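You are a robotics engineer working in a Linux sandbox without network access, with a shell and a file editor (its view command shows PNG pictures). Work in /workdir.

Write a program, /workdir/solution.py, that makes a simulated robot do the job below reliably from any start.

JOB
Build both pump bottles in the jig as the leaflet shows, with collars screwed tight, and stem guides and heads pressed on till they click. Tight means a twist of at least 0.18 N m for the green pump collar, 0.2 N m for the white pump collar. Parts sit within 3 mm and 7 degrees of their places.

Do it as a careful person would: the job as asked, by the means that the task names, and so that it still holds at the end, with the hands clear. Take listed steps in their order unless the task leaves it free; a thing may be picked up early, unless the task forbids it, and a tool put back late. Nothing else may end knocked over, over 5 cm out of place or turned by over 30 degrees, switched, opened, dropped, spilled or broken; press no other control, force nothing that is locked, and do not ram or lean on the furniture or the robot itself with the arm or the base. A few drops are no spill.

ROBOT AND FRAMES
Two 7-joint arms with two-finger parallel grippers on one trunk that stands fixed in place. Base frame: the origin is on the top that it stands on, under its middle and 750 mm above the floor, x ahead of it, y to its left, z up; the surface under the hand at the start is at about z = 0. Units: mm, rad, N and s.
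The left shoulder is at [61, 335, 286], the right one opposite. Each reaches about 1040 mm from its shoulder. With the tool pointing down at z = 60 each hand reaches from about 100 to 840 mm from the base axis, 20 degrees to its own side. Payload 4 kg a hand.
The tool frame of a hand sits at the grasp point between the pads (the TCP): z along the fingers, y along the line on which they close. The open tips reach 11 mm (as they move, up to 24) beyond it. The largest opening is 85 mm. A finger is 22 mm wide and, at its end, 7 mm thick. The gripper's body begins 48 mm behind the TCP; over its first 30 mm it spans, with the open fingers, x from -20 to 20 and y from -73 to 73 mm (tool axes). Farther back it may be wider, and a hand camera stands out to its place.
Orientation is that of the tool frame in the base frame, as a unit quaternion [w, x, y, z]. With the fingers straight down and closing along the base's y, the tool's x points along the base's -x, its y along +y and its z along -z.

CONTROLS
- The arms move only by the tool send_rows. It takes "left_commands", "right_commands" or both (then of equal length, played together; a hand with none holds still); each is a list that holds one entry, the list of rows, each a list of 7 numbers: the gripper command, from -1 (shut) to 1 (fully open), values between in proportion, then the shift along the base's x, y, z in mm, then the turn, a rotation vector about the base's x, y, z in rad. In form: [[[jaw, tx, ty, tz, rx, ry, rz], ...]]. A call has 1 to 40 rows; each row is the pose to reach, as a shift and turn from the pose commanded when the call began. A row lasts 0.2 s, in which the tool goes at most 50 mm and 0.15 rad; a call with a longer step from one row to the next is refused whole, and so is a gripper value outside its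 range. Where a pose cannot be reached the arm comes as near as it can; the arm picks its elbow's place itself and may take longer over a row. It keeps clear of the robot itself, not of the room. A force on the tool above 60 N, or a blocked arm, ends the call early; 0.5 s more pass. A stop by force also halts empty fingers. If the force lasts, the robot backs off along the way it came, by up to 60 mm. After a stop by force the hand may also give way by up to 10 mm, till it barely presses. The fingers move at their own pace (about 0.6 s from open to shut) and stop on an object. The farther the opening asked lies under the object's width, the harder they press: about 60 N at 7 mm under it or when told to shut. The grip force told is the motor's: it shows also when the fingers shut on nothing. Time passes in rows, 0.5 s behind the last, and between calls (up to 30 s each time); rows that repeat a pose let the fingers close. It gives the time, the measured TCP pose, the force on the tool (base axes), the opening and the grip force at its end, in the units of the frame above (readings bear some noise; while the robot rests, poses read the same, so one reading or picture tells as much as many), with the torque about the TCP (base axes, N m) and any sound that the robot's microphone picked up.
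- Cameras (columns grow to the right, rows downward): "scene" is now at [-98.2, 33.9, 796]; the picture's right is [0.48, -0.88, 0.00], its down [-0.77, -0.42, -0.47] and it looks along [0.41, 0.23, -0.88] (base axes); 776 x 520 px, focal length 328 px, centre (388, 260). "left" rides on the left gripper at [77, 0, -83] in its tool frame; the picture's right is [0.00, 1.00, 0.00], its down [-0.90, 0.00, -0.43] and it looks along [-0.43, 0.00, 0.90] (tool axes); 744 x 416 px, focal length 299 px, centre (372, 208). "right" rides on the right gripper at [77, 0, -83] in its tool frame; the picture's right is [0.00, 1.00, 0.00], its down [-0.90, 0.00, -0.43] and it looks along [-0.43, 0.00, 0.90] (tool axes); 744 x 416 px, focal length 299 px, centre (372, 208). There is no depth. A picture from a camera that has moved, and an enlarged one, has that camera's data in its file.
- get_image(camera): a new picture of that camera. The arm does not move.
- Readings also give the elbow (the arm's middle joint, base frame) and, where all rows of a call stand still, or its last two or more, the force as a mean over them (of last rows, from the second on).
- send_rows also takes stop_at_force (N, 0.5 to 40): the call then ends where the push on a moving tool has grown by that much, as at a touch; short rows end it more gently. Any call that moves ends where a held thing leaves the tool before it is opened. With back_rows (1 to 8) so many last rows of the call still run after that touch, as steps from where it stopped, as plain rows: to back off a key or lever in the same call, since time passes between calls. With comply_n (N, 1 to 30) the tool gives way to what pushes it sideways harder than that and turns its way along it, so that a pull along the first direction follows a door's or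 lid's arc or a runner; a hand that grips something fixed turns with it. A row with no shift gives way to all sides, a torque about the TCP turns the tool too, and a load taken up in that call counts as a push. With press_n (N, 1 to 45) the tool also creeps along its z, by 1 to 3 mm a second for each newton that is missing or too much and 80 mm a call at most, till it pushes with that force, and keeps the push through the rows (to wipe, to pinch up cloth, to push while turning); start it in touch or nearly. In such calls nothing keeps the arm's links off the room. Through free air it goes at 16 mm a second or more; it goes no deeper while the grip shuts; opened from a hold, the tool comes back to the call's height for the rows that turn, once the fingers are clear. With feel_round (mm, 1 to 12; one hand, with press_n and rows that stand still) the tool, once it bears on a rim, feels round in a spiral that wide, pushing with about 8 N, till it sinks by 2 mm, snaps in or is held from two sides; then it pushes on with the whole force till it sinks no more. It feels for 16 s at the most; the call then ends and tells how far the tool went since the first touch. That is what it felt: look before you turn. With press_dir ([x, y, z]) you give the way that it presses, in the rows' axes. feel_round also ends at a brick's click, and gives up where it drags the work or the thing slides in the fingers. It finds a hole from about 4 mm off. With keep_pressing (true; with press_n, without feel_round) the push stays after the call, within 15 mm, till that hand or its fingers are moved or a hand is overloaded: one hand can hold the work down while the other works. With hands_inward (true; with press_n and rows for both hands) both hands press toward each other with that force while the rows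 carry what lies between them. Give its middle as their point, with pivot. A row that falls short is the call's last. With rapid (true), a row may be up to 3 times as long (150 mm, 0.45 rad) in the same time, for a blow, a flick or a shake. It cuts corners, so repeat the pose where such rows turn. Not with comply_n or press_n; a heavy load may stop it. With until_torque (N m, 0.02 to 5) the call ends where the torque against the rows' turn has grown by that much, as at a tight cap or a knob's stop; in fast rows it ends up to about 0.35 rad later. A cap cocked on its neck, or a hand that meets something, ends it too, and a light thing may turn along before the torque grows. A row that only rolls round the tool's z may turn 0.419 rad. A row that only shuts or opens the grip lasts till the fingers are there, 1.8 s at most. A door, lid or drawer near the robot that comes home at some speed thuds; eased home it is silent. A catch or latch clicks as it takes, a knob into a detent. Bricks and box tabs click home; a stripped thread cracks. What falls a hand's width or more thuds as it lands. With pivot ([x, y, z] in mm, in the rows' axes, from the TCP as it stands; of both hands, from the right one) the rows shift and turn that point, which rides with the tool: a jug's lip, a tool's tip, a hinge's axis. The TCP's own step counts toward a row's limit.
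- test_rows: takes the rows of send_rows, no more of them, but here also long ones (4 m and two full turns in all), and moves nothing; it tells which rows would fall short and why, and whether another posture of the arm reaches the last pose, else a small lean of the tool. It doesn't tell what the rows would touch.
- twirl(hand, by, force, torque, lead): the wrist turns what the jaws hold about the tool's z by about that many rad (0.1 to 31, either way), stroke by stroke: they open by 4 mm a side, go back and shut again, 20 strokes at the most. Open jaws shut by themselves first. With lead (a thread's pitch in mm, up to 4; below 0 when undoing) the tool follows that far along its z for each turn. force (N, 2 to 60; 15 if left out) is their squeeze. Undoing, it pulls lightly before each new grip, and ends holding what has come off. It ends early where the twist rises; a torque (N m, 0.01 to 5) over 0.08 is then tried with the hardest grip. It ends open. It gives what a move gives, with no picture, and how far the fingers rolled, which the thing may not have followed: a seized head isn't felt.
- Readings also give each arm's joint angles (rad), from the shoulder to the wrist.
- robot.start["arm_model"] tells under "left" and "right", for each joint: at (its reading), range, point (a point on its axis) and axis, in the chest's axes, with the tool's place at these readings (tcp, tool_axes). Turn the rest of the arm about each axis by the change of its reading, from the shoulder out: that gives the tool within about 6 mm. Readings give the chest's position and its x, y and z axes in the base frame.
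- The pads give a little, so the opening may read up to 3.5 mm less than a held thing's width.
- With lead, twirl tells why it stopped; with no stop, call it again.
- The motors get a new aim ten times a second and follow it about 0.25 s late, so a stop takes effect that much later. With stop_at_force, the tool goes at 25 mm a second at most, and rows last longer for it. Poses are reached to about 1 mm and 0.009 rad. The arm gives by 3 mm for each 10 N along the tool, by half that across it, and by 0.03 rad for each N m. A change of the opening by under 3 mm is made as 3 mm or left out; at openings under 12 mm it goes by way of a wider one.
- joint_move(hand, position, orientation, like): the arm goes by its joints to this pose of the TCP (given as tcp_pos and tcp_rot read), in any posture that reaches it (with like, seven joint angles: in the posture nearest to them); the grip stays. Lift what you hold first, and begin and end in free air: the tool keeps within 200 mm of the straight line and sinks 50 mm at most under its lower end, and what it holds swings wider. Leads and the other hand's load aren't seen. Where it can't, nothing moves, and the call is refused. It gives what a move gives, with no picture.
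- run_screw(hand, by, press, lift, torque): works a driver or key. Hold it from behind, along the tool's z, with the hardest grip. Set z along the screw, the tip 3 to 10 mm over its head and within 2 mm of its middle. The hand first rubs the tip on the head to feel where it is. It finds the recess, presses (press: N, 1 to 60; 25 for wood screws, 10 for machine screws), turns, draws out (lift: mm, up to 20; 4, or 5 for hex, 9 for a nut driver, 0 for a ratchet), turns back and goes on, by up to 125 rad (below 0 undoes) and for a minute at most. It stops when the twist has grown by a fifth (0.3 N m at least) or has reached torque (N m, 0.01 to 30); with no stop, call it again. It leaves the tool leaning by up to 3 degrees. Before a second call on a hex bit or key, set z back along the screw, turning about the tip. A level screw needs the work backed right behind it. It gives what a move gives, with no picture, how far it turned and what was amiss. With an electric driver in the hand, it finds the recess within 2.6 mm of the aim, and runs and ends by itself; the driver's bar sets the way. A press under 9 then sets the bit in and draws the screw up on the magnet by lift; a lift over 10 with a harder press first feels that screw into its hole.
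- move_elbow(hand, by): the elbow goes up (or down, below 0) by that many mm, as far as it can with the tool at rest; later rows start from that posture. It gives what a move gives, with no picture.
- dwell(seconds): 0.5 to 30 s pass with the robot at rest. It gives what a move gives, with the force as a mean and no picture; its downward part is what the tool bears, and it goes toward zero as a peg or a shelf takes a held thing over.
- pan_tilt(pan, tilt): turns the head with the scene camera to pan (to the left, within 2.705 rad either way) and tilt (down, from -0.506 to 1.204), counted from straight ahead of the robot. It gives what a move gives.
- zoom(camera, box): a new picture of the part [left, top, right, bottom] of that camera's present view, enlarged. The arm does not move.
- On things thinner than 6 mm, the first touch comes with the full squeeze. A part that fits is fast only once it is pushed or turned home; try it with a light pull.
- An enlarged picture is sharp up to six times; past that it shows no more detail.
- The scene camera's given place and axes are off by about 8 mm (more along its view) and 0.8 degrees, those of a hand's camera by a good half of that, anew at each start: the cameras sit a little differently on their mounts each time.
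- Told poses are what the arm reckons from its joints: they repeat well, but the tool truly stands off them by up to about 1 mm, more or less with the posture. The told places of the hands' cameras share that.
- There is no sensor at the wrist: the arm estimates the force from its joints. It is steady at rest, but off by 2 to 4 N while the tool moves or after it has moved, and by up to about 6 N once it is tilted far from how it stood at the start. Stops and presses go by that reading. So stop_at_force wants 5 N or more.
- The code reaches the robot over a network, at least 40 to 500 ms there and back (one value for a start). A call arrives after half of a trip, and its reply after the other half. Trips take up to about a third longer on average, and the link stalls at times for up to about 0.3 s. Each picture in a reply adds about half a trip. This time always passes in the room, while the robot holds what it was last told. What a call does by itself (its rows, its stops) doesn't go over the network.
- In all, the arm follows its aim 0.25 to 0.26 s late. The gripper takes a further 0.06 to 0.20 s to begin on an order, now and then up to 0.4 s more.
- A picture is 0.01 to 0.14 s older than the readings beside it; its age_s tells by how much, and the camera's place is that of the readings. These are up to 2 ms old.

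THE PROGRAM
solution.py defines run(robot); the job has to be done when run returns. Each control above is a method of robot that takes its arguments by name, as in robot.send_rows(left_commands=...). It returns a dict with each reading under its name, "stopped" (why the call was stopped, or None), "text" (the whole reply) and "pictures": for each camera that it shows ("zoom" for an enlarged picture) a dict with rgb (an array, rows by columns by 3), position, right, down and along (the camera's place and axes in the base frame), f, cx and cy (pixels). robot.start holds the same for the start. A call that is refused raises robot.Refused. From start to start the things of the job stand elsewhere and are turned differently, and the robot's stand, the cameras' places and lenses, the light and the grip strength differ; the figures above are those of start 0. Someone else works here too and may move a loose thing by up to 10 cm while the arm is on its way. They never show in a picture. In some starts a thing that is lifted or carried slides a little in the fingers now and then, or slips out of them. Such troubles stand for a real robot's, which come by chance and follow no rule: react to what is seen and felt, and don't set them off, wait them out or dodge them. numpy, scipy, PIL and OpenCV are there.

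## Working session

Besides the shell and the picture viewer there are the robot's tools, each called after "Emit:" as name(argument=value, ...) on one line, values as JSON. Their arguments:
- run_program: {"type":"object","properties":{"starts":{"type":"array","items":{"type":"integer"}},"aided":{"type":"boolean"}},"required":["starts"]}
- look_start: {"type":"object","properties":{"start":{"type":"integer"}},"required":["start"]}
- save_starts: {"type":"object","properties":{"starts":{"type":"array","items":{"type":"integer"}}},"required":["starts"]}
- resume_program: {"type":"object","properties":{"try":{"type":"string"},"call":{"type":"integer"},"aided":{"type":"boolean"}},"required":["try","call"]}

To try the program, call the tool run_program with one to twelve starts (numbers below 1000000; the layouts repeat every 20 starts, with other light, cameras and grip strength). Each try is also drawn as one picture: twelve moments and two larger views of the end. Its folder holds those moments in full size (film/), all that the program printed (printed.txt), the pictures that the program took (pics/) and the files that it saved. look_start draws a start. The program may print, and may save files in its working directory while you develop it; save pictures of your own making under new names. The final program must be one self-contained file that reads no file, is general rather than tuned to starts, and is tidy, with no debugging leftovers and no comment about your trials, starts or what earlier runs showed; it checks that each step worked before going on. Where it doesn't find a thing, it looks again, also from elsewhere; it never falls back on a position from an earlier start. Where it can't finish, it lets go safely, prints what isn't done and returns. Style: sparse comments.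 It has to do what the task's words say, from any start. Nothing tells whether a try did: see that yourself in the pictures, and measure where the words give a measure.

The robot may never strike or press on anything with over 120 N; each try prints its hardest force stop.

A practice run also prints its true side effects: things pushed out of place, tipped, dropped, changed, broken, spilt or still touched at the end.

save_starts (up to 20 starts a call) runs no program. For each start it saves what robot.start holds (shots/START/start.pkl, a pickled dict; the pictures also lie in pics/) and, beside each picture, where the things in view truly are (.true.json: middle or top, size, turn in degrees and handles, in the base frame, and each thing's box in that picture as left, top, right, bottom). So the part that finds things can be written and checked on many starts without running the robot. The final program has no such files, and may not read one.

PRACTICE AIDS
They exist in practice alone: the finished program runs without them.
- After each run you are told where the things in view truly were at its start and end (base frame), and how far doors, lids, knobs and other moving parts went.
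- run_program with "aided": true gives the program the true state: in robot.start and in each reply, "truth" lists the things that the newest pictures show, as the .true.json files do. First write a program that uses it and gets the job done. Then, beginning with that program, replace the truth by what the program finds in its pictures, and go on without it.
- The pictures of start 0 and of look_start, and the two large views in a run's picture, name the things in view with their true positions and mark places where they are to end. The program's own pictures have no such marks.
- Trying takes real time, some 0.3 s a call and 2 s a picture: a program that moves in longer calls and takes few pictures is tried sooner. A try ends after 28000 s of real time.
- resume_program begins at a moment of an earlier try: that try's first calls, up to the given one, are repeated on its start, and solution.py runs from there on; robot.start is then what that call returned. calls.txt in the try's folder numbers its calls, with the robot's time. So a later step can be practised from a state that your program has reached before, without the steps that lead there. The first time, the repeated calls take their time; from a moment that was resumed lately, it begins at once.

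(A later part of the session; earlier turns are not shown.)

Emit:
run_program(starts=[305,309,312,315,316,317,318,319,306,308,313,314])

```text
start 305: the program ran to its end; ended at 600 s after 249 calls; force stops 0; side effects: none; picture: runs/030_start305/film.png
truly, at the start (base frame, mm): empty blue bottle middle [169.0, 313.0, 65.0], turned 175.0 degrees; pump chamber middle [365.0, 385.0, 78.0], turned 5.0 degrees; pump spring middle [237.0, -114.0, 15.0], turned 134.0 degrees; pump piston middle [221.0, -31.0, 33.0], turned 98.0 degrees; empty brown bottle middle [207.0, 398.0, 67.0], turned 91.0 degrees; pump chamber middle [371.0, 315.0, 78.0], turned 5.0 degrees; pump spring middle [244.0, 20.0, 21.0], turned 53.0 degrees; pump piston middle [257.0, -27.0, 33.0], turned 29.0 degrees; green pump collar middle [397.0, -122.0, 9.0], turned -145.0 degrees; green stem guide middle [357.0, -10.0, 12.0], turned -4.0 degrees; green spout head middle [393.0, -61.0, 23.0], turned -94.0 degrees; white pump collar middle [317.0, -8.0, 15.0], turned -4.0 degrees; white stem guide middle [310.0, -46.0, 12.0], turned -94.0 degrees; white spout head middle [397.0, -1.0, 23.0], turned -94.0 degrees; pump leaflet middle [571.0, -2.0, 133.0], turned -99.0 degrees; dust cap middle [655.0, 451.0, 108.0], turned -82.0 degrees
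truly, at the end (base frame, mm): empty blue bottle middle [229.0, 197.0, 69.0], turned 174.0 degrees; pump chamber middle [228.0, 102.0, 80.0], turned -41.0 degrees; pump spring middle [237.0, -114.0, 15.0], turned 134.0 degrees; pump piston middle [221.0, -31.0, 33.0], turned 98.0 degrees; empty brown bottle middle [228.0, 103.0, 69.0], turned 107.0 degrees; pump chamber middle [228.0, 197.0, 80.0], turned 51.0 degrees; valve ball middle [98.0, -6.0, 5.0], turned -86.0 degrees; pump spring middle [244.0, 21.0, 21.0], turned 53.0 degrees; pump piston middle [257.0, -26.0, 33.0], turned 29.0 degrees; green pump collar middle [397.0, -122.0, 9.0], turned -145.0 degrees; green stem guide middle [356.0, -10.0, 12.0], turned -4.0 degrees; green spout head middle [393.0, -61.0, 23.0], turned -94.0 degrees; white pump collar middle [316.0, -7.0, 15.0], turned -4.0 degrees; white stem guide middle [310.0, -46.0, 12.0], turned -94.0 degrees; white spout head middle [397.0, -1.0, 23.0], turned -94.0 degrees
truly, parts that move: black spray button slides from 0 (shut) to 6 (open) mm: -0 at the start, -0 to -0 on the way, -0 at the end
Not done on the brown bottle: ball, spring, piston, collar, guide, head, tightening the collar.
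[250 600s] cpu 71

start 309: the program ran to its end; ended at 1603 s after 735 calls; force stops 0; side effects: none; picture: runs/030_start309/film.png
truly, at the start (base frame, mm): empty blue bottle middle [247.0, 389.0, 67.0], turned 93.0 degrees; pump chamber middle [429.0, 489.0, 78.0], turned 1.0 degrees; valve ball middle [252.0, 85.0, 17.0], turned 0.0 degrees; pump spring middle [413.0, 74.0, 21.0], turned -19.0 degrees; pump piston middle [360.0, 127.0, 27.0], turned -153.0 degrees; empty brown bottle middle [279.0, 469.0, 67.0], turned -12.0 degrees; pump chamber middle [430.0, 419.0, 78.0], turned 1.0 degrees; valve ball middle [252.0, 25.0, 17.0], turned 0.0 degrees; pump spring middle [231.0, 59.0, 21.0], turned -47.0 degrees; pump piston middle [273.0, -13.0, 27.0], turned 150.0 degrees; green pump collar middle [372.0, 25.0, 15.0], turned 0.0 degrees; green stem guide middle [294.0, 126.0, 11.0], turned 167.0 degrees; green spout head middle [311.0, 36.0, 17.0], turned -1.0 degrees; white pump collar middle [372.0, 85.0, 15.0], turned 0.0 degrees; white stem guide middle [351.0, -26.0, 6.0], turned -101.0 degrees; white spout head middle [452.0, 97.0, 23.0], turned -90.0 degrees
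truly, at the end (base frame, mm): empty blue bottle middle [279.0, 296.0, 69.0], turned 91.0 degrees; pump chamber middle [278.0, 203.0, 79.0], turned -32.0 degrees; pump spring middle [279.0, 296.0, 104.0], turned -47.0 degrees; pump piston middle [279.0, 297.0, 140.0], turned -170.0 degrees; empty brown bottle middle [278.0, 203.0, 69.0], turned -46.0 degrees; pump chamber middle [279.0, 297.0, 79.0], turned -16.0 degrees; pump piston middle [277.0, 203.0, 140.0], turned 152.0 degrees; green pump collar middle [279.0, 296.0, 124.0], turned 136.0 degrees; green stem guide middle [279.0, 297.0, 140.0], turned 154.0 degrees; green spout head middle [457.0, 299.0, 11.0], turned 102.0 degrees; white pump collar middle [278.0, 203.0, 124.0], turned 146.0 degrees; white stem guide middle [278.0, 203.0, 140.0], turned -101.0 degrees; white spout head middle [452.0, 97.0, 23.0], turned -90.0 degrees
Not done on the brown bottle: head.
[736 1603s] cpu 210

start 312: the program ran to its end; ended at 1343 s after 611 calls; force stops 0; side effects: none; picture: runs/030_start312/film.png
truly, at the start (base frame, mm): empty blue bottle middle [235.0, 394.0, 67.0], turned -26.0 degrees; pump chamber middle [310.0, 471.0, 78.0], turned -5.0 degrees; pump spring middle [249.0, 63.0, 21.0], turned -125.0 degrees; pump piston middle [307.0, 16.0, 33.0], turned -52.0 degrees; empty brown bottle middle [244.0, 492.0, 67.0], turned -51.0 degrees; pump chamber middle [304.0, 401.0, 78.0], turned -5.0 degrees; pump spring middle [268.0, 138.0, 7.0], turned -8.0 degrees; pump piston middle [136.0, 128.0, 27.0], turned -18.0 degrees; green pump collar middle [245.0, -22.0, 9.0], turned 48.0 degrees; green stem guide middle [156.0, -25.0, 6.0], turned -116.0 degrees; green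 spout head middle [204.0, 47.0, 17.0], turned -71.0 degrees; white pump collar middle [309.0, 62.0, 15.0], turned -170.0 degrees; white stem guide middle [319.0, -28.0, 6.0], turned 25.0 degrees; white spout head middle [323.0, 124.0, 17.0], turned -62.0 degrees; pump leaflet middle [539.0, 121.0, 133.0], turned -76.0 degrees; pump parts board middle [252.0, 60.0, 10.0], turned -90.0 degrees
truly, at the end (base frame, mm): empty blue bottle middle [178.0, 298.0, 69.0], turned -5.0 degrees; pump chamber middle [178.0, 204.0, 79.0], turned -22.0 degrees; empty brown bottle middle [178.0, 203.0, 69.0], turned -142.0 degrees; pump chamber middle [177.0, 298.0, 79.0], turned -110.0 degrees; green pump collar middle [178.0, 298.0, 124.0], turned -34.0 degrees; green stem guide middle [177.0, 298.0, 140.0], turned -55.0 degrees; green spout head middle [178.0, 310.0, 170.0], turned -90.0 degrees; white pump collar middle [178.0, 203.0, 124.0], turned 8.0 degrees; white stem guide middle [178.0, 204.0, 140.0], turned 68.0 degrees; white spout head middle [178.0, 216.0, 170.0], turned -91.0 degrees
truly, parts that move: black spray button slides from 0 (shut) to 6 (open) mm: -0 at the start, -0 to -0 on the way, -0 at the end; green pump head slides from 0 (shut) to 11 (open) mm: -0 at the start, -0 to -0 on the way, -0 at the end; green pump swivel turns from 0 (shut) to 90 (open) degrees: 0 at the start, 0 to 0 on the way, 0 at the end
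Both pumps are built.
[612 1343s] cpu 147

start 315: the program ran to its end; ended at 1210 s after 564 calls; force stops 0; side effects: none; picture: runs/030_start315/film.png
truly, at the start (base frame, mm): empty blue bottle middle [232.0, 415.0, 67.0], turned 94.0 degrees; pump chamber middle [356.0, 480.0, 78.0], turned -9.0 degrees; valve ball middle [252.0, 85.0, 17.0], turned 0.0 degrees; pump spring middle [236.0, 112.0, 21.0], turned 115.0 degrees; pump piston middle [302.0, -27.0, 27.0], turned 10.0 degrees; empty brown bottle middle [251.0, 510.0, 67.0], turned 78.0 degrees; pump chamber middle [345.0, 410.0, 78.0], turned -9.0 degrees; valve ball middle [252.0, 25.0, 17.0], turned 0.0 degrees; pump spring middle [322.0, 7.0, 21.0], turned -160.0 degrees; pump piston middle [375.0, 16.0, 33.0], turned 161.0 degrees; green pump collar middle [447.0, -22.0, 9.0], turned 155.0 degrees; green stem guide middle [412.0, 85.0, 12.0], turned 0.0 degrees; green spout head middle [452.0, 37.0, 23.0], turned -90.0 degrees; white pump collar middle [230.0, -19.0, 9.0], turned 53.0 degrees; white stem guide middle [420.0, 128.0, 10.0], turned -116.0 degrees; white spout head middle [332.0, 114.0, 17.0], turned -112.0 degrees
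truly, at the end (base frame, mm): empty blue bottle middle [278.0, 297.0, 69.0], turned 63.0 degrees; pump chamber middle [279.0, 202.0, 79.0], turned -37.0 degrees; valve ball middle [279.0, 202.0, 89.0], turned 24.0 degrees; pump spring middle [277.0, 297.0, 104.0], turned -166.0 degrees; empty brown bottle middle [279.0, 202.0, 69.0], turned 32.0 degrees; pump chamber middle [278.0, 297.0, 79.0], turned -21.0 degrees; pump piston middle [277.0, 297.0, 140.0], turned -163.0 degrees; green pump collar middle [278.0, 297.0, 124.0], turned -70.0 degrees; green stem guide middle [278.0, 297.0, 140.0], turned -44.0 degrees; green spout head middle [277.0, 309.0, 170.0], turned -90.0 degrees; white pump collar middle [279.0, 202.0, 124.0], turned -172.0 degrees; white stem guide middle [279.0, 202.0, 140.0], turned -140.0 degrees; white spout head middle [279.0, 215.0, 170.0], turned -90.0 degrees
Both pumps are built.
[565 1209s] cpu 124

start 316: the program ran to its end; ended at 1061 s after 563 calls; force stops 0; side effects: none; picture: runs/030_start316/film.png
truly, at the start (base frame, mm): empty blue bottle middle [235.0, 436.0, 64.0], turned 132.0 degrees; pump chamber middle [443.0, 481.0, 78.0], turned -5.0 degrees; valve ball middle [252.0, 85.0, 17.0], turned 0.0 degrees; pump spring middle [323.0, -9.0, 15.0], turned -167.0 degrees; pump piston middle [325.0, 55.0, 33.0], turned 71.0 degrees; empty brown bottle middle [377.0, 489.0, 67.0], turned 68.0 degrees; pump chamber middle [436.0, 412.0, 78.0], turned -5.0 degrees; valve ball middle [252.0, 25.0, 17.0], turned 0.0 degrees; pump spring middle [359.0, -15.0, 15.0], turned 4.0 degrees; pump piston middle [445.0, 101.0, 33.0], turned -169.0 degrees; green pump collar middle [405.0, 52.0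, 15.0], turned -96.0 degrees; green stem guide middle [379.0, 128.0, 10.0], turned 88.0 degrees; green spout head middle [452.0, 37.0, 23.0], turned -90.0 degrees; white pump collar middle [308.0, 100.0, 15.0], turned 71.0 degrees; white stem guide middle [272.0, -27.0, 6.0], turned 170.0 degrees; white spout head middle [410.0, -32.0, 11.0], turned 116.0 degrees
truly, at the end (base frame, mm): empty blue bottle middle [278.0, 297.0, 69.0], turned 71.0 degrees; pump chamber middle [278.0, 202.0, 79.0], turned -22.0 degrees; valve ball middle [278.0, 202.0, 89.0], turned 24.0 degrees; pump piston middle [277.0, 202.0, 140.0], turned 88.0 degrees; empty brown bottle middle [278.0, 202.0, 69.0], turned 35.0 degrees; pump chamber middle [278.0, 297.0, 79.0], turned -27.0 degrees; pump spring middle [279.0, 298.0, 104.0], turned 89.0 degrees; pump piston middle [278.0, 297.0, 140.0], turned -144.0 degrees; green pump collar middle [278.0, 297.0, 124.0], turned 86.0 degrees; green stem guide middle [278.0, 297.0, 140.0], turned 70.0 degrees; green spout head middle [278.0, 310.0, 170.0], turned -90.0 degrees; white pump collar middle [278.0, 202.0, 124.0], turned -171.0 degrees; white stem guide middle [278.0, 202.0, 140.0], turned 154.0 degrees; white spout head middle [278.0, 214.0, 170.0], turned -90.0 degrees
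Both pumps are built.
[564 1061s] cpu 118

start 317: the program ran to its end; ended at 1234 s after 565 calls; force stops 0; side effects: none; picture: runs/030_start317/film.png
truly, at the start (base frame, mm): empty blue bottle middle [280.0, 423.0, 67.0], turned -5.0 degrees; pump chamber middle [430.0, 483.0, 78.0], turned -5.0 degrees; valve ball middle [252.0, 85.0, 17.0], turned 0.0 degrees; pump spring middle [290.0, -25.0, 15.0], turned -103.0 degrees; pump piston middle [338.0, 54.0, 33.0], turned -86.0 degrees; empty brown bottle middle [335.0, 492.0, 67.0], turned -5.0 degrees; pump chamber middle [424.0, 413.0, 78.0], turned -5.0 degrees; valve ball middle [252.0, 25.0, 17.0], turned 0.0 degrees; pump spring middle [245.0, 53.0, 21.0], turned 25.0 degrees; pump piston middle [301.0, 37.0, 33.0], turned -54.0 degrees; green pump collar middle [337.0, -25.0, 9.0], turned 174.0 degrees; green stem guide middle [373.0, 57.0, 12.0], turned 169.0 degrees; green spout head middle [452.0, 37.0, 23.0], turned -90.0 degrees; white pump collar middle [334.0, 126.0, 14.0], turned -2.0 degrees; white stem guide middle [391.0, 117.0, 12.0], turned -69.0 degrees; white spout head middle [452.0, 97.0, 23.0], turned -90.0 degrees
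truly, at the end (base frame, mm): empty blue bottle middle [278.0, 298.0, 69.0], turned -36.0 degrees; pump chamber middle [277.0, 203.0, 79.0], turned -21.0 degrees; empty brown bottle middle [278.0, 203.0, 69.0], turned -24.0 degrees; pump chamber middle [279.0, 298.0, 79.0], turned -20.0 degrees; green pump collar middle [278.0, 298.0, 124.0], turned 61.0 degrees; green stem guide middle [279.0, 298.0, 140.0], turned 169.0 degrees; green spout head middle [279.0, 310.0, 170.0], turned -90.0 degrees; white pump collar middle [278.0, 203.0, 124.0], turned 170.0 degrees; white stem guide middle [277.0, 203.0, 140.0], turned -69.0 degrees; white spout head middle [277.0, 215.0, 170.0], turned -89.0 degrees
Both pumps are built.
[566 1234s] cpu 121

start 318: the program ran to its end; ended at 1107 s after 552 calls; force stops 0; side effects: none; picture: runs/030_start318/film.png
truly, at the start (base frame, mm): empty blue bottle middle [346.0, 406.0, 67.0], turned 176.0 degrees; pump chamber middle [412.0, 475.0, 78.0], turned -7.0 degrees; valve ball middle [245.0, 92.0, 17.0], turned 4.0 degrees; pump spring middle [298.0, 99.0, 21.0], turned -86.0 degrees; pump piston middle [403.0, -23.0, 27.0], turned -126.0 degrees; empty brown bottle middle [305.0, 515.0, 67.0], turned -150.0 degrees; pump chamber middle [404.0, 406.0, 78.0], turned -7.0 degrees; valve ball middle [249.0, 32.0, 17.0], turned 4.0 degrees; pump spring middle [452.0, -27.0, 15.0], turned -158.0 degrees; pump piston middle [302.0, 62.0, 33.0], turned -40.0 degrees; green pump collar middle [345.0, 54.0, 15.0], turned -10.0 degrees; green stem guide middle [289.0, 2.0, 10.0], turned 28.0 degrees; green spout head middle [448.0, 58.0, 23.0], turned -86.0 degrees; white pump collar middle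 [337.0, 123.0, 15.0], turned -41.0 degrees; white stem guide middle [392.0, 98.0, 12.0], turned 69.0 degrees; white spout head middle [444.0, 118.0, 23.0], turned -86.0 degrees
truly, at the end (base frame, mm): empty blue bottle middle [278.0, 298.0, 69.0], turned 160.0 degrees; pump chamber middle [277.0, 203.0, 79.0], turned -23.0 degrees; valve ball middle [277.0, 203.0, 89.0], turned 33.0 degrees; pump spring middle [277.0, 203.0, 104.0], turned -71.0 degrees; pump piston middle [277.0, 203.0, 140.0], turned -69.0 degrees; empty brown bottle middle [278.0, 203.0, 69.0], turned 179.0 degrees; pump chamber middle [278.0, 298.0, 79.0], turned -19.0 degrees; pump spring middle [278.0, 299.0, 104.0], turned -67.0 degrees; pump piston middle [278.0, 298.0, 140.0], turned 23.0 degrees; green pump collar middle [278.0, 298.0, 124.0], turned 167.0 degrees; green stem guide middle [278.0, 298.0, 140.0], turned 29.0 degrees; green spout head middle [278.0, 310.0, 170.0], turned -89.0 degrees; white pump collar middle [278.0, 203.0, 124.0], turned 55.0 degrees; white stem guide middle [277.0, 203.0, 140.0], turned 67.0 degrees; white spout head middle [277.0, 215.0, 170.0], turned -90.0 degrees
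Both pumps are built.
[553 1107s] cpu 126

start 319: the program ran to its end; ended at 1109 s after 531 calls; force stops 0; side effects: none; picture: runs/030_start319/film.png
truly, at the start (base frame, mm): empty blue bottle middle [238.0, 424.0, 67.0], turned -7.0 degrees; pump chamber middle [390.0, 478.0, 78.0], turned -7.0 degrees; valve ball middle [252.0, 85.0, 17.0], turned 0.0 degrees; pump spring middle [325.0, -14.0, 15.0], turned 59.0 degrees; pump piston middle [337.0, 127.0, 27.0], turned 39.0 degrees; empty brown bottle middle [234.0, 508.0, 67.0], turned -25.0 degrees; pump chamber middle [382.0, 408.0, 78.0], turned -7.0 degrees; valve ball middle [252.0, 25.0, 17.0], turned 0.0 degrees; pump spring middle [279.0, 69.0, 21.0], turned -128.0 degrees; pump piston middle [322.0, 58.0, 33.0], turned 148.0 degrees; green pump collar middle [372.0, 25.0, 15.0], turned 0.0 degrees; green stem guide middle [412.0, 85.0, 12.0], turned 0.0 degrees; green spout head middle [452.0, 37.0, 23.0], turned -90.0 degrees; white pump collar middle [372.0, 85.0, 15.0], turned 0.0 degrees; white stem guide middle [448.0, -23.0, 6.0], turned 114.0 degrees; white spout head middle [452.0, 97.0, 23.0], turned -90.0 degrees
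truly, at the end (base frame, mm): empty blue bottle middle [278.0, 296.0, 69.0], turned -38.0 degrees; pump chamber middle [278.0, 203.0, 79.0], turned -24.0 degrees; pump piston middle [278.0, 202.0, 140.0], turned 52.0 degrees; empty brown bottle middle [278.0, 202.0, 69.0], turned -86.0 degrees; pump chamber middle [278.0, 296.0, 79.0], turned -20.0 degrees; pump piston middle [278.0, 297.0, 140.0], turned -164.0 degrees; green pump collar middle [278.0, 296.0, 124.0], turned 165.0 degrees; green stem guide middle [278.0, 296.0, 140.0], turned 90.0 degrees; green spout head middle [278.0, 309.0, 170.0], turned -90.0 degrees; white pump collar middle [278.0, 202.0, 124.0], turned 172.0 degrees; white stem guide middle [278.0, 203.0, 140.0], turned 145.0 degrees; white spout head middle [278.0, 215.0, 170.0], turned -90.0 degrees
Both pumps are built.
[532 1109s] cpu 123

start 306: the program ran to its end; ended at 1213 s after 578 calls; force stops 0; side effects: none; picture: runs/030_start306/film.png
truly, at the start (base frame, mm): empty blue bottle middle [221.0, 449.0, 65.0], turned -163.0 degrees; pump chamber middle [423.0, 485.0, 78.0], turned 0.0 degrees; valve ball middle [252.0, 85.0, 17.0], turned 0.0 degrees; pump spring middle [440.0, -21.0, 7.0], turned 179.0 degrees; pump piston middle [280.0, 144.0, 21.0], turned -73.0 degrees; empty brown bottle middle [328.0, 487.0, 67.0], turned 0.0 degrees; pump chamber middle [423.0, 415.0, 78.0], turned 0.0 degrees; valve ball middle [252.0, 25.0, 17.0], turned 0.0 degrees; pump spring middle [232.0, 59.0, 21.0], turned 165.0 degrees; pump piston middle [308.0, 27.0, 33.0], turned -21.0 degrees; green pump collar middle [361.0, -8.0, 14.0], turned 43.0 degrees; green stem guide middle [412.0, 85.0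, 12.0], turned 0.0 degrees; green spout head middle [452.0, 37.0, 23.0], turned -90.0 degrees; white pump collar middle [372.0, 85.0, 15.0], turned 0.0 degrees; white stem guide middle [412.0, 25.0, 12.0], turned 0.0 degrees; white spout head middle [452.0, 97.0, 23.0], turned -90.0 degrees
truly, at the end (base frame, mm): empty blue bottle middle [277.0, 296.0, 69.0], turned 134.0 degrees; pump chamber middle [277.0, 204.0, 79.0], turned -30.0 degrees; valve ball middle [277.0, 204.0, 89.0], turned 16.0 degrees; pump spring middle [278.0, 203.0, 104.0], turned 28.0 degrees; pump piston middle [277.0, 204.0, 140.0], turned -89.0 degrees; empty brown bottle middle [278.0, 204.0, 69.0], turned -30.0 degrees; pump chamber middle [277.0, 297.0, 79.0], turned -16.0 degrees; valve ball middle [277.0, 297.0, 89.0], turned 101.0 degrees; pump spring middle [277.0, 297.0, 104.0], turned -153.0 degrees; pump piston middle [277.0, 296.0, 140.0], turned -58.0 degrees; green pump collar middle [277.0, 296.0, 124.0], turned -35.0 degrees; green stem guide middle [277.0, 297.0, 140.0], turned 74.0 degrees; green spout head middle [277.0, 309.0, 170.0], turned -90.0 degrees; white pump collar middle [278.0, 204.0, 124.0], turned 147.0 degrees; white stem guide middle [277.0, 204.0, 140.0], turned 29.0 degrees; white spout head middle [277.0, 216.0, 170.0], turned -90.0 degrees
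Both pumps are built.
[579 1213s] cpu 117

start 308: the program ran to its end; ended at 1237 s after 590 calls; force stops 0; side effects: none; picture: runs/030_start308/film.png
truly, at the start (base frame, mm): empty blue bottle middle [220.0, 433.0, 64.0], turned -176.0 degrees; pump chamber middle [423.0, 485.0, 78.0], turned 0.0 degrees; valve ball middle [252.0, 85.0, 17.0], turned 0.0 degrees; pump spring middle [369.0, -18.0, 15.0], turned 59.0 degrees; pump piston middle [285.0, 144.0, 21.0], turned 114.0 degrees; empty brown bottle middle [346.0, 495.0, 67.0], turned 102.0 degrees; pump chamber middle [423.0, 415.0, 78.0], turned 0.0 degrees; valve ball middle [252.0, 25.0, 17.0], turned 0.0 degrees; pump spring middle [322.0, 138.0, 7.0], turned 5.0 degrees; pump piston middle [332.0, 25.0, 35.0], turned 0.0 degrees; green pump collar middle [380.0, 128.0, 14.0], turned 21.0 degrees; green stem guide middle [317.0, -19.0, 6.0], turned 40.0 degrees; green spout head middle [446.0, -30.0, 11.0], turned 101.0 degrees; white pump collar middle [236.0, -11.0, 13.0], turned -104.0 degrees; white stem guide middle [331.0, 65.0, 12.0], turned -175.0 degrees; white spout head middle [420.0, 47.0, 17.0], turned -49.0 degrees
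truly, at the end (base frame, mm): empty blue bottle middle [277.0, 298.0, 69.0], turned -178.0 degrees; pump chamber middle [279.0, 202.0, 79.0], turned -121.0 degrees; empty brown bottle middle [279.0, 203.0, 69.0], turned -21.0 degrees; pump chamber middle [278.0, 297.0, 79.0], turned -22.0 degrees; pump spring middle [280.0, 201.0, 104.0], turned 19.0 degrees; green pump collar middle [277.0, 298.0, 124.0], turned 140.0 degrees; green stem guide middle [278.0, 297.0, 140.0], turned 24.0 degrees; green spout head middle [277.0, 310.0, 170.0], turned -90.0 degrees; white pump collar middle [279.0, 203.0, 124.0], turned 46.0 degrees; white stem guide middle [279.0, 202.0, 140.0], turned 170.0 degrees; white spout head middle [279.0, 215.0, 170.0], turned -90.0 degrees
Both pumps are built.
[591 1236s] cpu 135

start 313: the program ran to its end; ended at 1064 s after 527 calls; force stops 0; side effects: none; picture: runs/030_start313/film.png
truly, at the start (base frame, mm): empty blue bottle middle [310.0, 413.0, 67.0], turned -108.0 degrees; pump chamber middle [395.0, 495.0, 78.0], turned 2.0 degrees; valve ball middle [252.0, 85.0, 17.0], turned 0.0 degrees; pump spring middle [316.0, 61.0, 21.0], turned 133.0 degrees; pump piston middle [247.0, 145.0, 22.0], turned 63.0 degrees; empty brown bottle middle [227.0, 495.0, 67.0], turned -98.0 degrees; pump chamber middle [397.0, 425.0, 78.0], turned 2.0 degrees; valve ball middle [252.0, 25.0, 17.0], turned 0.0 degrees; pump spring middle [362.0, 121.0, 21.0], turned 17.0 degrees; pump piston middle [283.0, -12.0, 27.0], turned -108.0 degrees; green pump collar middle [335.0, -18.0, 9.0], turned -26.0 degrees; green stem guide middle [404.0, -22.0, 6.0], turned -162.0 degrees; green spout head middle [452.0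, 37.0, 23.0], turned -90.0 degrees; white pump collar middle [368.0, 32.0, 15.0], turned 168.0 degrees; white stem guide middle [412.0, 25.0, 12.0], turned 0.0 degrees; white spout head middle [452.0, 97.0, 23.0], turned -90.0 degrees
truly, at the end (base frame, mm): empty blue bottle middle [278.0, 298.0, 69.0], turned -125.0 degrees; pump chamber middle [279.0, 204.0, 79.0], turned -46.0 degrees; valve ball middle [279.0, 204.0, 89.0], turned -83.0 degrees; pump spring middle [279.0, 203.0, 104.0], turned 131.0 degrees; pump piston middle [279.0, 204.0, 140.0], turned 104.0 degrees; empty brown bottle middle [278.0, 204.0, 69.0], turned -146.0 degrees; pump chamber middle [279.0, 298.0, 79.0], turned -15.0 degrees; pump spring middle [279.0, 297.0, 104.0], turned 77.0 degrees; green pump collar middle [278.0, 298.0, 124.0], turned 116.0 degrees; green stem guide middle [279.0, 298.0, 140.0], turned -163.0 degrees; green spout head middle [279.0, 310.0, 170.0], turned -90.0 degrees; white pump collar middle [278.0, 204.0, 124.0], turned 4.0 degrees; white stem guide middle [279.0, 204.0, 140.0], turned 1.0 degrees; white spout head middle [279.0, 216.0, 170.0], turned -90.0 degrees
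Both pumps are built.
[528 1064s] cpu 123

start 314: the program ran to its end; ended at 1064 s after 545 calls; force stops 0; side effects: none; picture: runs/030_start314/film.png
truly, at the start (base frame, mm): empty blue bottle middle [415.0, 339.0, 61.0], turned 87.0 degrees; pump chamber middle [423.0, 485.0, 78.0], turned 0.0 degrees; valve ball middle [252.0, 85.0, 17.0], turned 0.0 degrees; pump spring middle [279.0, 4.0, 21.0], turned -102.0 degrees; pump piston middle [248.0, 52.0, 33.0], turned -66.0 degrees; empty brown bottle middle [323.0, 468.0, 67.0], turned 16.0 degrees; pump chamber middle [423.0, 415.0, 78.0], turned 0.0 degrees; valve ball middle [252.0, 25.0, 17.0], turned 0.0 degrees; pump spring middle [292.0, 85.0, 21.0], turned 0.0 degrees; pump piston middle [316.0, 144.0, 21.0], turned -143.0 degrees; green pump collar middle [323.0, 49.0, 15.0], turned -80.0 degrees; green stem guide middle [412.0, 85.0, 12.0], turned 0.0 degrees; green spout head middle [452.0, 37.0, 23.0], turned -90.0 degrees; white pump collar middle [363.0, 105.0, 15.0], turned -59.0 degrees; white stem guide middle [411.0, 128.0, 10.0], turned -86.0 degrees; white spout head middle [394.0, -20.0, 11.0], turned 94.0 degrees
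truly, at the end (base frame, mm): empty blue bottle middle [279.0, 298.0, 69.0], turned 71.0 degrees; pump chamber middle [278.0, 203.0, 79.0], turned -6.0 degrees; empty brown bottle middle [278.0, 204.0, 69.0], turned 1.0 degrees; pump chamber middle [279.0, 298.0, 79.0], turned -19.0 degrees; pump spring middle [277.0, 204.0, 104.0], turned 27.0 degrees; pump piston middle [278.0, 204.0, 140.0], turned -59.0 degrees; green pump collar middle [279.0, 298.0, 124.0], turned 38.0 degrees; green stem guide middle [279.0, 298.0, 140.0], turned -15.0 degrees; green spout head middle [278.0, 311.0, 170.0], turned -90.0 degrees; white pump collar middle [278.0, 204.0, 124.0], turned 114.0 degrees; white stem guide middle [278.0, 203.0, 140.0], turned -102.0 degrees; white spout head middle [278.0, 216.0, 170.0], turned -90.0 degrees
Both pumps are built.
[546 1064s] cpu 124
```

```bash
cd /workdir && cp -r src dev/src_030 && cut -c1-220 runs/030_start305/out.txt | tail -70
```

```text
[49 175s]    in hand False [-1.   1.5  0. ] 0.93 [-0.19  0.08  0.51  0.    0.    0.  ]
[51 177s]    in hand False [-0.5  0.5  0. ] 0.92 [-0.23 -0.02  0.36 -0.    0.   -0.  ]
[52 178s]    sight [-0.2 -0.1  0. ] 1.0 [227.92 196.87] [0, 95]
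[55 187s]    felt [0. 0.] [-0.43  0.17] 7.9 [ 1.8 -1.4  1.7]
[60 192s]    check blue bottle [ 0.47  0.11 -1.99  0.01  0.01  0.  ] 0.87
[65 201s] take brown bottle right cost 1.3 slant 0.50 37.0 [206.37 398.17   6.18] [ 0.72 -0.26 -0.01  0.   -0.   -0.  ] 0.78
[68 207s]    gap 24.3 42.0 [-24.07  -0.1   66.49]
[72 213s]    in hand False [-1.5  1.5  0. ] 0.96 [-0.64  0.16  0.68 -0.    0.   -0.  ]
[72 213s]    sight [0. 0. 0.] 1.0 [228.12 102.97] [122]
[75 222s]    felt [0. 0.] [-0.13  0.22] 7.3 [ 1.8 -0.5  3. ]
[80 227s]    check brown bottle [ 0.09  0.04 -3.05  0.   -0.    0.  ] 0.89
[85 238s] take chamber right cost 1.5 slant 0.25 32.6 [370.6  314.85  14.99] [ 0.92 -0.28 -0.   -0.   -0.   -0.  ] 0.92
[88 243s]    gap 19.2 41.6 [-14.87   0.27  78.38]
[92 250s]    in hand False [0. 1. 0.] 0.71 [ 0.25 -0.01  0.18  0.   -0.    0.  ]
[92 250s]    sight [0.7 0.1 0. ] 0.87 [228.62 196.97] [85]
[95 262s]    felt [0. 0.] [-0.45  0.04] 16.3 [ 2.2 -0.8  3.5]
[100 266s]    check chamber [-0.43 -0.18 -0.89  0.04 -0.01  0.  ] 0.85
[106 276s] take chamber left cost 1.4 slant 0.00 32.6 [364.17 385.1   15.  ] [ 0.17  0.21 -0.01  0.   -0.   -0.  ] 0.86
[109 282s]    gap 19.2 42.1 [-0.14  0.11 78.4 ]
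[113 289s]    in hand False [ 1.  -1.5  0. ] 0.7 [ 0.06 -0.1  -0.1   0.   -0.    0.  ]
[113 289s]    sight [-0.2  0.5  0. ] 0.86 [227.92 103.47] [78]
[116 301s]    felt [0. 0.] [ 0.2  -0.14] 16.6 [1.5 1.2 2.4]
[121 306s]    check chamber [ 0.31 -0.47 -1.7   0.01 -0.    0.  ] 0.87
[126 312s] take ball left cost 2.0 slant 0.00 21.8 [192.99 -58.31  13.1 ] [-0.36  0.77 -0.    0.   -0.    0.  ] 0.76
[129 318s]    gap 9.0 42.2 [-0.3   0.28 22.05]
[131 321s]    TEXT send_rows ['heard: thud', 'stopped in row 5 (left hand): the held thing left the tool; the commanded pose is now the measured one']
the ball is not between the fingers
[131 321s] TROUBLE 
[144 348s] board [294.47 -30.64] 244.41644340382473 124.41330958015806 175.98583106533226
[144 348s] ball [193.96 -56.7   13.1 ] 0.40752471411798297
[144 348s] ball [197.54   1.18  13.1 ] 0.7059656953027714
[149 356s] take ball right cost 2.0 slant 0.00 21.8 [196.93   0.51  13.1 ] [-0.63 -0.39  0.   -0.   -0.   -0.  ] 0.7
[152 361s]    gap 9.0 41.6 [ 0.31  0.15 21.94]
[156 368s]    in hand False [ 0.  -0.5 -0. ] 1.0 [-0.28 -0.01 -0.21  0.   -0.   -0.  ]
[156 368s]    sight [-0.1 -0.3  0. ] 0.89 [228.1  196.61] [82]
[159 371s]    felt [0. 0.] [-0.06  0.35] 142.3 [-0.6 -1.5 -0.1]
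[163 376s]    bore ball 1.06
[169 389s] take ball left cost 2.7 slant 0.00 21.8 [193.49 -56.43  13.1 ] [-0.47  0.27 -0.   -0.    0.   -0.  ] 0.44
[172 394s]    gap 0.0 34.0 [ 0.34  0.19 22.05]
the ball is not between the fingers
[172 394s] TROUBLE 
[185 429s] board [294.36 -30.88] 244.23486996425532 123.8273772275621 175.91438628046018
[185 429s] ball [193.98 -59.26  13.1 ] 0.377805031094278
[185 429s] ball [195.6    0.25  13.1 ] 0.38239633498759157
[190 436s] take ball right cost 1.9 slant 0.00 21.8 [198.32   0.07  13.1 ] [ 2.73 -0.18 -0.   -0.    0.    0.  ] 0.5
[193 441s]    gap 0.0 30.6 [-0.21  0.14 21.94]
the ball is not between the fingers
[193 441s] TROUBLE 
[205 469s] board [294.44 -30.79] 244.3161937314369 123.29337074624482 176.05481057033268
[205 469s] ball [192.81 -58.72  13.1 ] 0.40500331820198987
[205 469s] ball [198.    0.8  13.1] 0.3465838263267976
[213 495s] board [294.8  -30.92] 244.26670795810972 123.4441151562967 176.00908436903552
[213 495s] ball [195.3  -58.87  13.1 ] 0.4068533524971598
[213 495s] ball [198.98   2.46  13.1 ] 0.3702990763655446
[222 523s] board [242.76 303.85] 111.87932302899073 82.73114525956385 7.125000840888087
[222 523s] ball [196.58 -55.92  13.1 ] 0.2196308291374934
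[222 523s] ball [198.17   6.19  13.1 ] 0.5068543644685757
[231 549s] board [294.41 -30.95] 244.78751809333085 124.12641719328307 175.710846225991
[231 549s] ball [191.03 -58.75  13.1 ] 0.38610023147877126
[231 549s] ball [197.66   0.35  13.1 ] 0.3876187384525498
[239 572s] board [295.3  -30.68] 243.82107001731163 124.25640418914396 176.0353494873181
[239 572s] ball [195.21 -56.42  13.1 ] 0.4374829892116509
[239 572s] ball [198.74   0.06  13.1 ] 0.44933836901282026
[247 592s] board [293.99 -41.08] 243.83177926821992 103.74400425893154 176.03969306722567
[247 592s] ball [193.47 -57.27  13.1 ] 0.4490254856133903
[247 592s] ball [199.09  -3.04  13.1 ] 0.2543810985286892
Stopped: the ball cannot be found.
Not done on the blue bottle: spring, piston, collar, guide, head, tightening the collar.
Not done on the brown bottle: ball, spring, piston, collar, guide, head, tightening the collar.
[250 600s] cpu 71
```

```bash
cd /workdir && cut -c1-220 runs/030_start309/out.txt | tail -100
```

```text
[378 791s]    stroke 0.98 1.96 [ 0.33  0.13 -5.31] 29.2 18.3 [ 0.8 -2.8  6.9] False
[384 800s]    stroke 0.98 2.93 [-0.17  0.23 -5.99] 29.2 18.9 [1.1 0.1 6.4] False
[390 810s]    stroke 0.99 3.92 [ 0.13  0.23 -6.47] 28.8 18.6 [ 0.4 -0.6  6.4] False
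[396 820s]    stroke 0.98 4.9 [-0.47  0.23 -5.54] 28.3 19.2 [-1.1 -0.1  6.4] False
[402 830s]    stroke 0.98 5.88 [-0.17  0.13 -6.01] 28.8 19.4 [-2.5 -0.1  6.9] False
[407 838s]    stroke 0.98 6.86 [-0.07 -0.27 -5.89] 29.2 19.2 [-1.5  1.6  7. ] False
[413 848s]    stroke 0.98 7.84 [ 0.33 -0.17 -5.46] 29.2 19.7 [-1.2  0.5  6.4] False
[418 858s]    stroke 0.99 8.83 [ 0.03 -0.07 -5.04] 29.2 19.1 [0.7 1.  0.7] True
[420 861s]    twist [0.04 0.03] 0.03
[423 868s]    stroke 0.75 9.58 [ 0.43  0.43 -1.01] 29.2 18.5 [ 0.4 -0.9  0.2] True
[425 871s]    twist [0.05 0.03] 0.03
[428 877s]    stroke 0.68 10.26 [ 0.43  0.43 -1.94] 29.2 23.7 [ 1.4 -1.1  1.7] True
[430 880s]    twist [0.63 0.45] 0.45
[441 902s] take white collar left cost 0.4 slant 0.00 42.1 [372.01  84.89   6.05] [ 0.59  0.25  0.01 -0.    0.   -0.  ] 0.91
[444 908s]    gap 28.3 48.2 [-0.05  0.19 20.2 ]
[448 914s]    in hand False [0. 0. 0.] 0.95 [ 0.05 -0.05 -0.18  0.    0.    0.  ]
[448 914s]    sight [-0.1 -0.2  0. ] 0.77 [278.05 201.45] [98]
[451 921s]    felt [0. 0.] [-0.11  0.01] 129.6 [ 0.3  1.3 -0.1]
[452 924s]    wobbled [ -0.48  -0.2  121.23] [-0.8  0.6  4.6]
[458 929s]    check white collar [-0.17  0.63 -0.18  0.   -0.01  0.  ] 0.82
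[458 929s] screw plan 2.6 left [-0.51 -0.61  0.61] [-1.4   0.46  0.    2.22  0.69  1.25  0.37] [0.04 0.19 0.98] [ 0.96  0.96  0.71  0.82 -0.55  1.71  0.09] 0.98
[462 956s]    hold 56.4 28.5 [ 0.6 -1.7  0.4]
[465 962s]    sight [0.4 0.3 0. ] 0.83 [278.45 201.75] [148]
[469 970s]    stroke 0.98 0.98 [ 1.96 -1.79 -0.88] 29.2 19.0 [ 0.  -1.   6.9] False
[474 978s]    stroke 0.98 1.96 [ 2.36 -1.49 -4.26] 29.2 18.8 [-1.3 -1.2  7.4] False
[479 987s]    stroke 0.64 2.6 [ 2.16 -1.29 -4.14] 29.2 18.7 [0.6 0.1 1.9] True
[483 994s]    stroke 0.98 3.58 [ 2.56 -1.19 -0.53] 29.2 18.4 [ 1.  -3.   7.1] False
[489 1004s]    stroke 0.98 4.57 [ 1.96 -1.49 -4.6 ] 29.2 19.1 [ 0.5 -0.1  6.8] False
[495 1013s]    stroke 0.98 5.55 [ 2.26 -1.89 -3.98] 29.2 18.8 [-2.2  0.5  6.5] False
[501 1023s]    stroke 0.98 6.53 [ 1.46 -2.19 -3.45] 28.8 18.4 [-2.6 -0.7  6.7] False
[506 1032s]    stroke 0.97 7.5 [ 2.46 -1.99 -4.53] 28.8 18.3 [-3.  -2.1  8. ] False
[511 1041s]    stroke 0.98 8.48 [ 2.16 -2.39 -4.71] 28.3 19.3 [-3.3  0.3  6.5] False
[516 1050s]    stroke 0.9 9.38 [ 2.86 -1.59 -4.68] 28.8 15.8 [-0.4 -0.2  0.9] True
[518 1053s]    twist [0.03 0.03] 0.03
[521 1060s]    stroke 0.87 10.25 [ 3.16 -0.99 -2.01] 29.2 20.4 [ 1.9 -1.  -0.1] True
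[523 1063s]    twist [0.27 0.38] 0.27
[526 1068s]    stroke 0.18 10.43 [1.06 1.01 0.12] 28.8 22.1 [1.  0.1 0.7] True
[528 1071s]    twist [0.53 0.51] 0.51
[539 1092s] take green guide left cost 1.2 slant 0.00 36.6 [438.36 211.29   0.03] [-0.12  0.39 -0.   -0.    0.    0.  ] 0.98
[542 1097s]    gap 23.2 48.8 [-0.25 -0.29 22.27]
[546 1104s]    in hand False [0. 0. 0.] 0.88 [-0.03 -0.03 -0.13 -0.   -0.   -0.  ]
[546 1104s]    sight [0.9 0.9 0. ] 0.88 [278.47 296.67] [141]
[549 1114s]    felt [0. 0.] [0.45 0.33] 135.3 [-0.9  0.   2.2]
[550 1116s]    press 10 [ 0.3  0.2 -0.3] 135.0 [-1.5 -0.2  9. ]
[551 1118s]    press 17 [ 0.2 -0.3 -0.6] 134.7 [-2.1  0.7 16.5]
[552 1120s]    press 24 [ 0.4 -0.2 -0.9] 134.4 [-3.4  0.8 24.6]
[553 1123s]    TEXT send_rows ['heard: snap']
[553 1123s]    press 31 [ 0.4  0.3 -1.7] 133.6 [-5.2  0.9 33.1]
[554 1125s]    press 15.5 [ 0.2  0.3 -1.9] 133.4 [-1.6  0.8 16. ]
[555 1127s]    press 3 [ 0.   0.1 -1.6] 133.7 [-0.4  0.6  3.2]
[562 1136s] take white guide left cost 1.0 slant 0.00 36.6 [350.86 -25.59   0.02] [ 0.59  0.22  0.01  0.    0.   -0.  ] 0.98
[565 1142s]    gap 23.2 49.0 [ 0.11  0.05 22.18]
[569 1149s]    in hand False [0. 0. 0.] 0.79 [ 0.16 -0.03  0.01  0.    0.    0.  ]
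[569 1149s]    sight [0.2 0.8 0. ] 0.83 [278.65 202.55] [142]
[572 1159s]    felt [0. 0.] [ 0.39 -0.23] 135.0 [-1.3  0.   1. ]
[573 1161s]    press 10 [ 0.7 -0.7 -0.2] 134.8 [-2.4  0.7  9.9]
[574 1164s]    press 17 [ 0.6 -0.3 -0.5] 134.5 [-2.  -0.4 17.5]
[575 1166s]    press 24 [ 0.5 -0.3 -0.7] 134.3 [-1.3 -0.2 22.5]
[576 1168s]    TEXT send_rows ['heard: snap']
[576 1168s]    press 31 [ 0.4 -0.2 -1.6] 133.4 [-2.9  0.5 31.1]
[577 1170s]    press 15.5 [ 0.   0.  -1.6] 133.4 [ 0.6 -0.5 15.7]
[578 1173s]    press 3 [-0.7  0.6 -1.5] 133.5 [-0.6  0.6  4.6]
[586 1183s] take green head left cost 3.0 slant 0.00 37.0 [323.68  35.69   5.99] [ 0.84 -0.09 -0.01  0.   -0.   -0.01] 0.94
[589 1189s]    gap 0.0 37.6 [ 0.08  0.23 27.91]
the green head is not between the fingers
[589 1189s] TROUBLE 
[602 1219s] found green head [402.63  91.24   0.73] [-0.54  0.33  0.78] 0.63
the green head cannot be gripped
[602 1219s] TROUBLE 
[612 1248s] found green head [394.81  96.81  27.45] [-0.01 -0.03 -1.  ] 0.68
[612 1248s] shove green head 0.0 right [[ 0.26  0.97  0.  ]
 [ 0.    0.   -1.  ]]
[626 1289s] found green head [399.75 160.64  21.5 ] [-0.02 -0.05 -1.  ] 0.9
[626 1289s] shove green head 2.931187611498461 right [[ 0.97  0.26  0.  ]
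 [-0.1   0.38 -0.92]]
[640 1328s] found green head [462.41 194.7   20.36] [-0.04 -0.04 -1.  ] 0.9
the green head cannot be gripped
[640 1328s] TROUBLE 
[652 1360s] found green head [462.78 194.74  20.82] [-0.02 -0.01 -1.  ] 0.74
the green head cannot be gripped
[652 1360s] TROUBLE 
[662 1384s] found green head [462.6  195.11  21.15] [-0.02 -0.01 -1.  ] 0.6
[662 1384s] shove green head 0.225 right [[-0.5   0.87  0.  ]
 [ 0.    0.   -1.  ]]
[678 1450s] found green head [417.63 255.79  20.71] [-0.02 -0.03 -1.  ] 0.9
the green head cannot be gripped
[678 1450s] TROUBLE 
[689 1473s] found green head [417.2  255.5   20.87] [-0.01 -0.   -1.  ] 0.75
the green head cannot be gripped
[689 1473s] TROUBLE 
[699 1494s] found green head [416.98 255.59  21.18] [ 0.01 -0.01 -1.  ] 0.6
[699 1494s] shove green head 1.2117228466625414 left [[ 0.5   0.87  0.  ]
 [-0.34  0.19 -0.92]]
[732 1590s] found green head [455.63 312.32  20.86] [-0.08 -0.09 -0.99] 0.88
the green head cannot be gripped
[732 1590s] TROUBLE 
Stopped: the green head will not go into the blue pump.
Not done on the blue bottle: head.
Not done on the brown bottle: head.
[736 1603s] cpu 210
```

```bash
cd /workdir && python3 tmp/tw.py 030 | tail -40; grep -H -B1 TROUBLE runs/030_*/out.txt | grep -v TROUBLE | cut -c1-160; grep -H "leant" runs/030_*/out.txt | cut -c1-200
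```

```text
free strokes 177 stopped 4.0 dT 0.03474576271186441 0.11113216947497642 holder -0.035423728813559326 0.07910492282705597
runs/030_start305/out.txt-the ball is not between the fingers
--
runs/030_start305/out.txt-the ball is not between the fingers
--
runs/030_start305/out.txt-the ball is not between the fingers
--
runs/030_start308/out.txt-the fingers met something on their way to the spring
--
runs/030_start308/out.txt-the fingers met something on their way to the spring
--
runs/030_start309/out.txt-the green collar has not stayed in its place
--
runs/030_start309/out.txt-the green collar cannot be gripped
--
runs/030_start309/out.txt-the green collar cannot be gripped
--
runs/030_start309/out.txt-the green collar cannot be gripped
--
runs/030_start309/out.txt-the green head is not between the fingers
--
runs/030_start309/out.txt-the green head cannot be gripped
--
runs/030_start309/out.txt-the green head cannot be gripped
--
runs/030_start309/out.txt-the green head cannot be gripped
--
runs/030_start309/out.txt-the green head cannot be gripped
--
runs/030_start309/out.txt-the green head cannot be gripped
--
runs/030_start309/out.txt-the green head cannot be gripped
--
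runs/030_start312/out.txt-the fingers met something on their way to the spring
--
runs/030_start312/out.txt-the green collar is not between the fingers
--
runs/030_start312/out.txt-the right arm finds no free wayTraceback (most recent call last):
  File "/workdir/tmp/tw.py", line 17, in <module>
    print('noise',np.sqrt((R[:,15]**2).mean()),'dwell time',R[:,16].mean())
                           ~^^^^^^
IndexError: too many indices for array: array is 1-dimensional, but 2 were indexed
```

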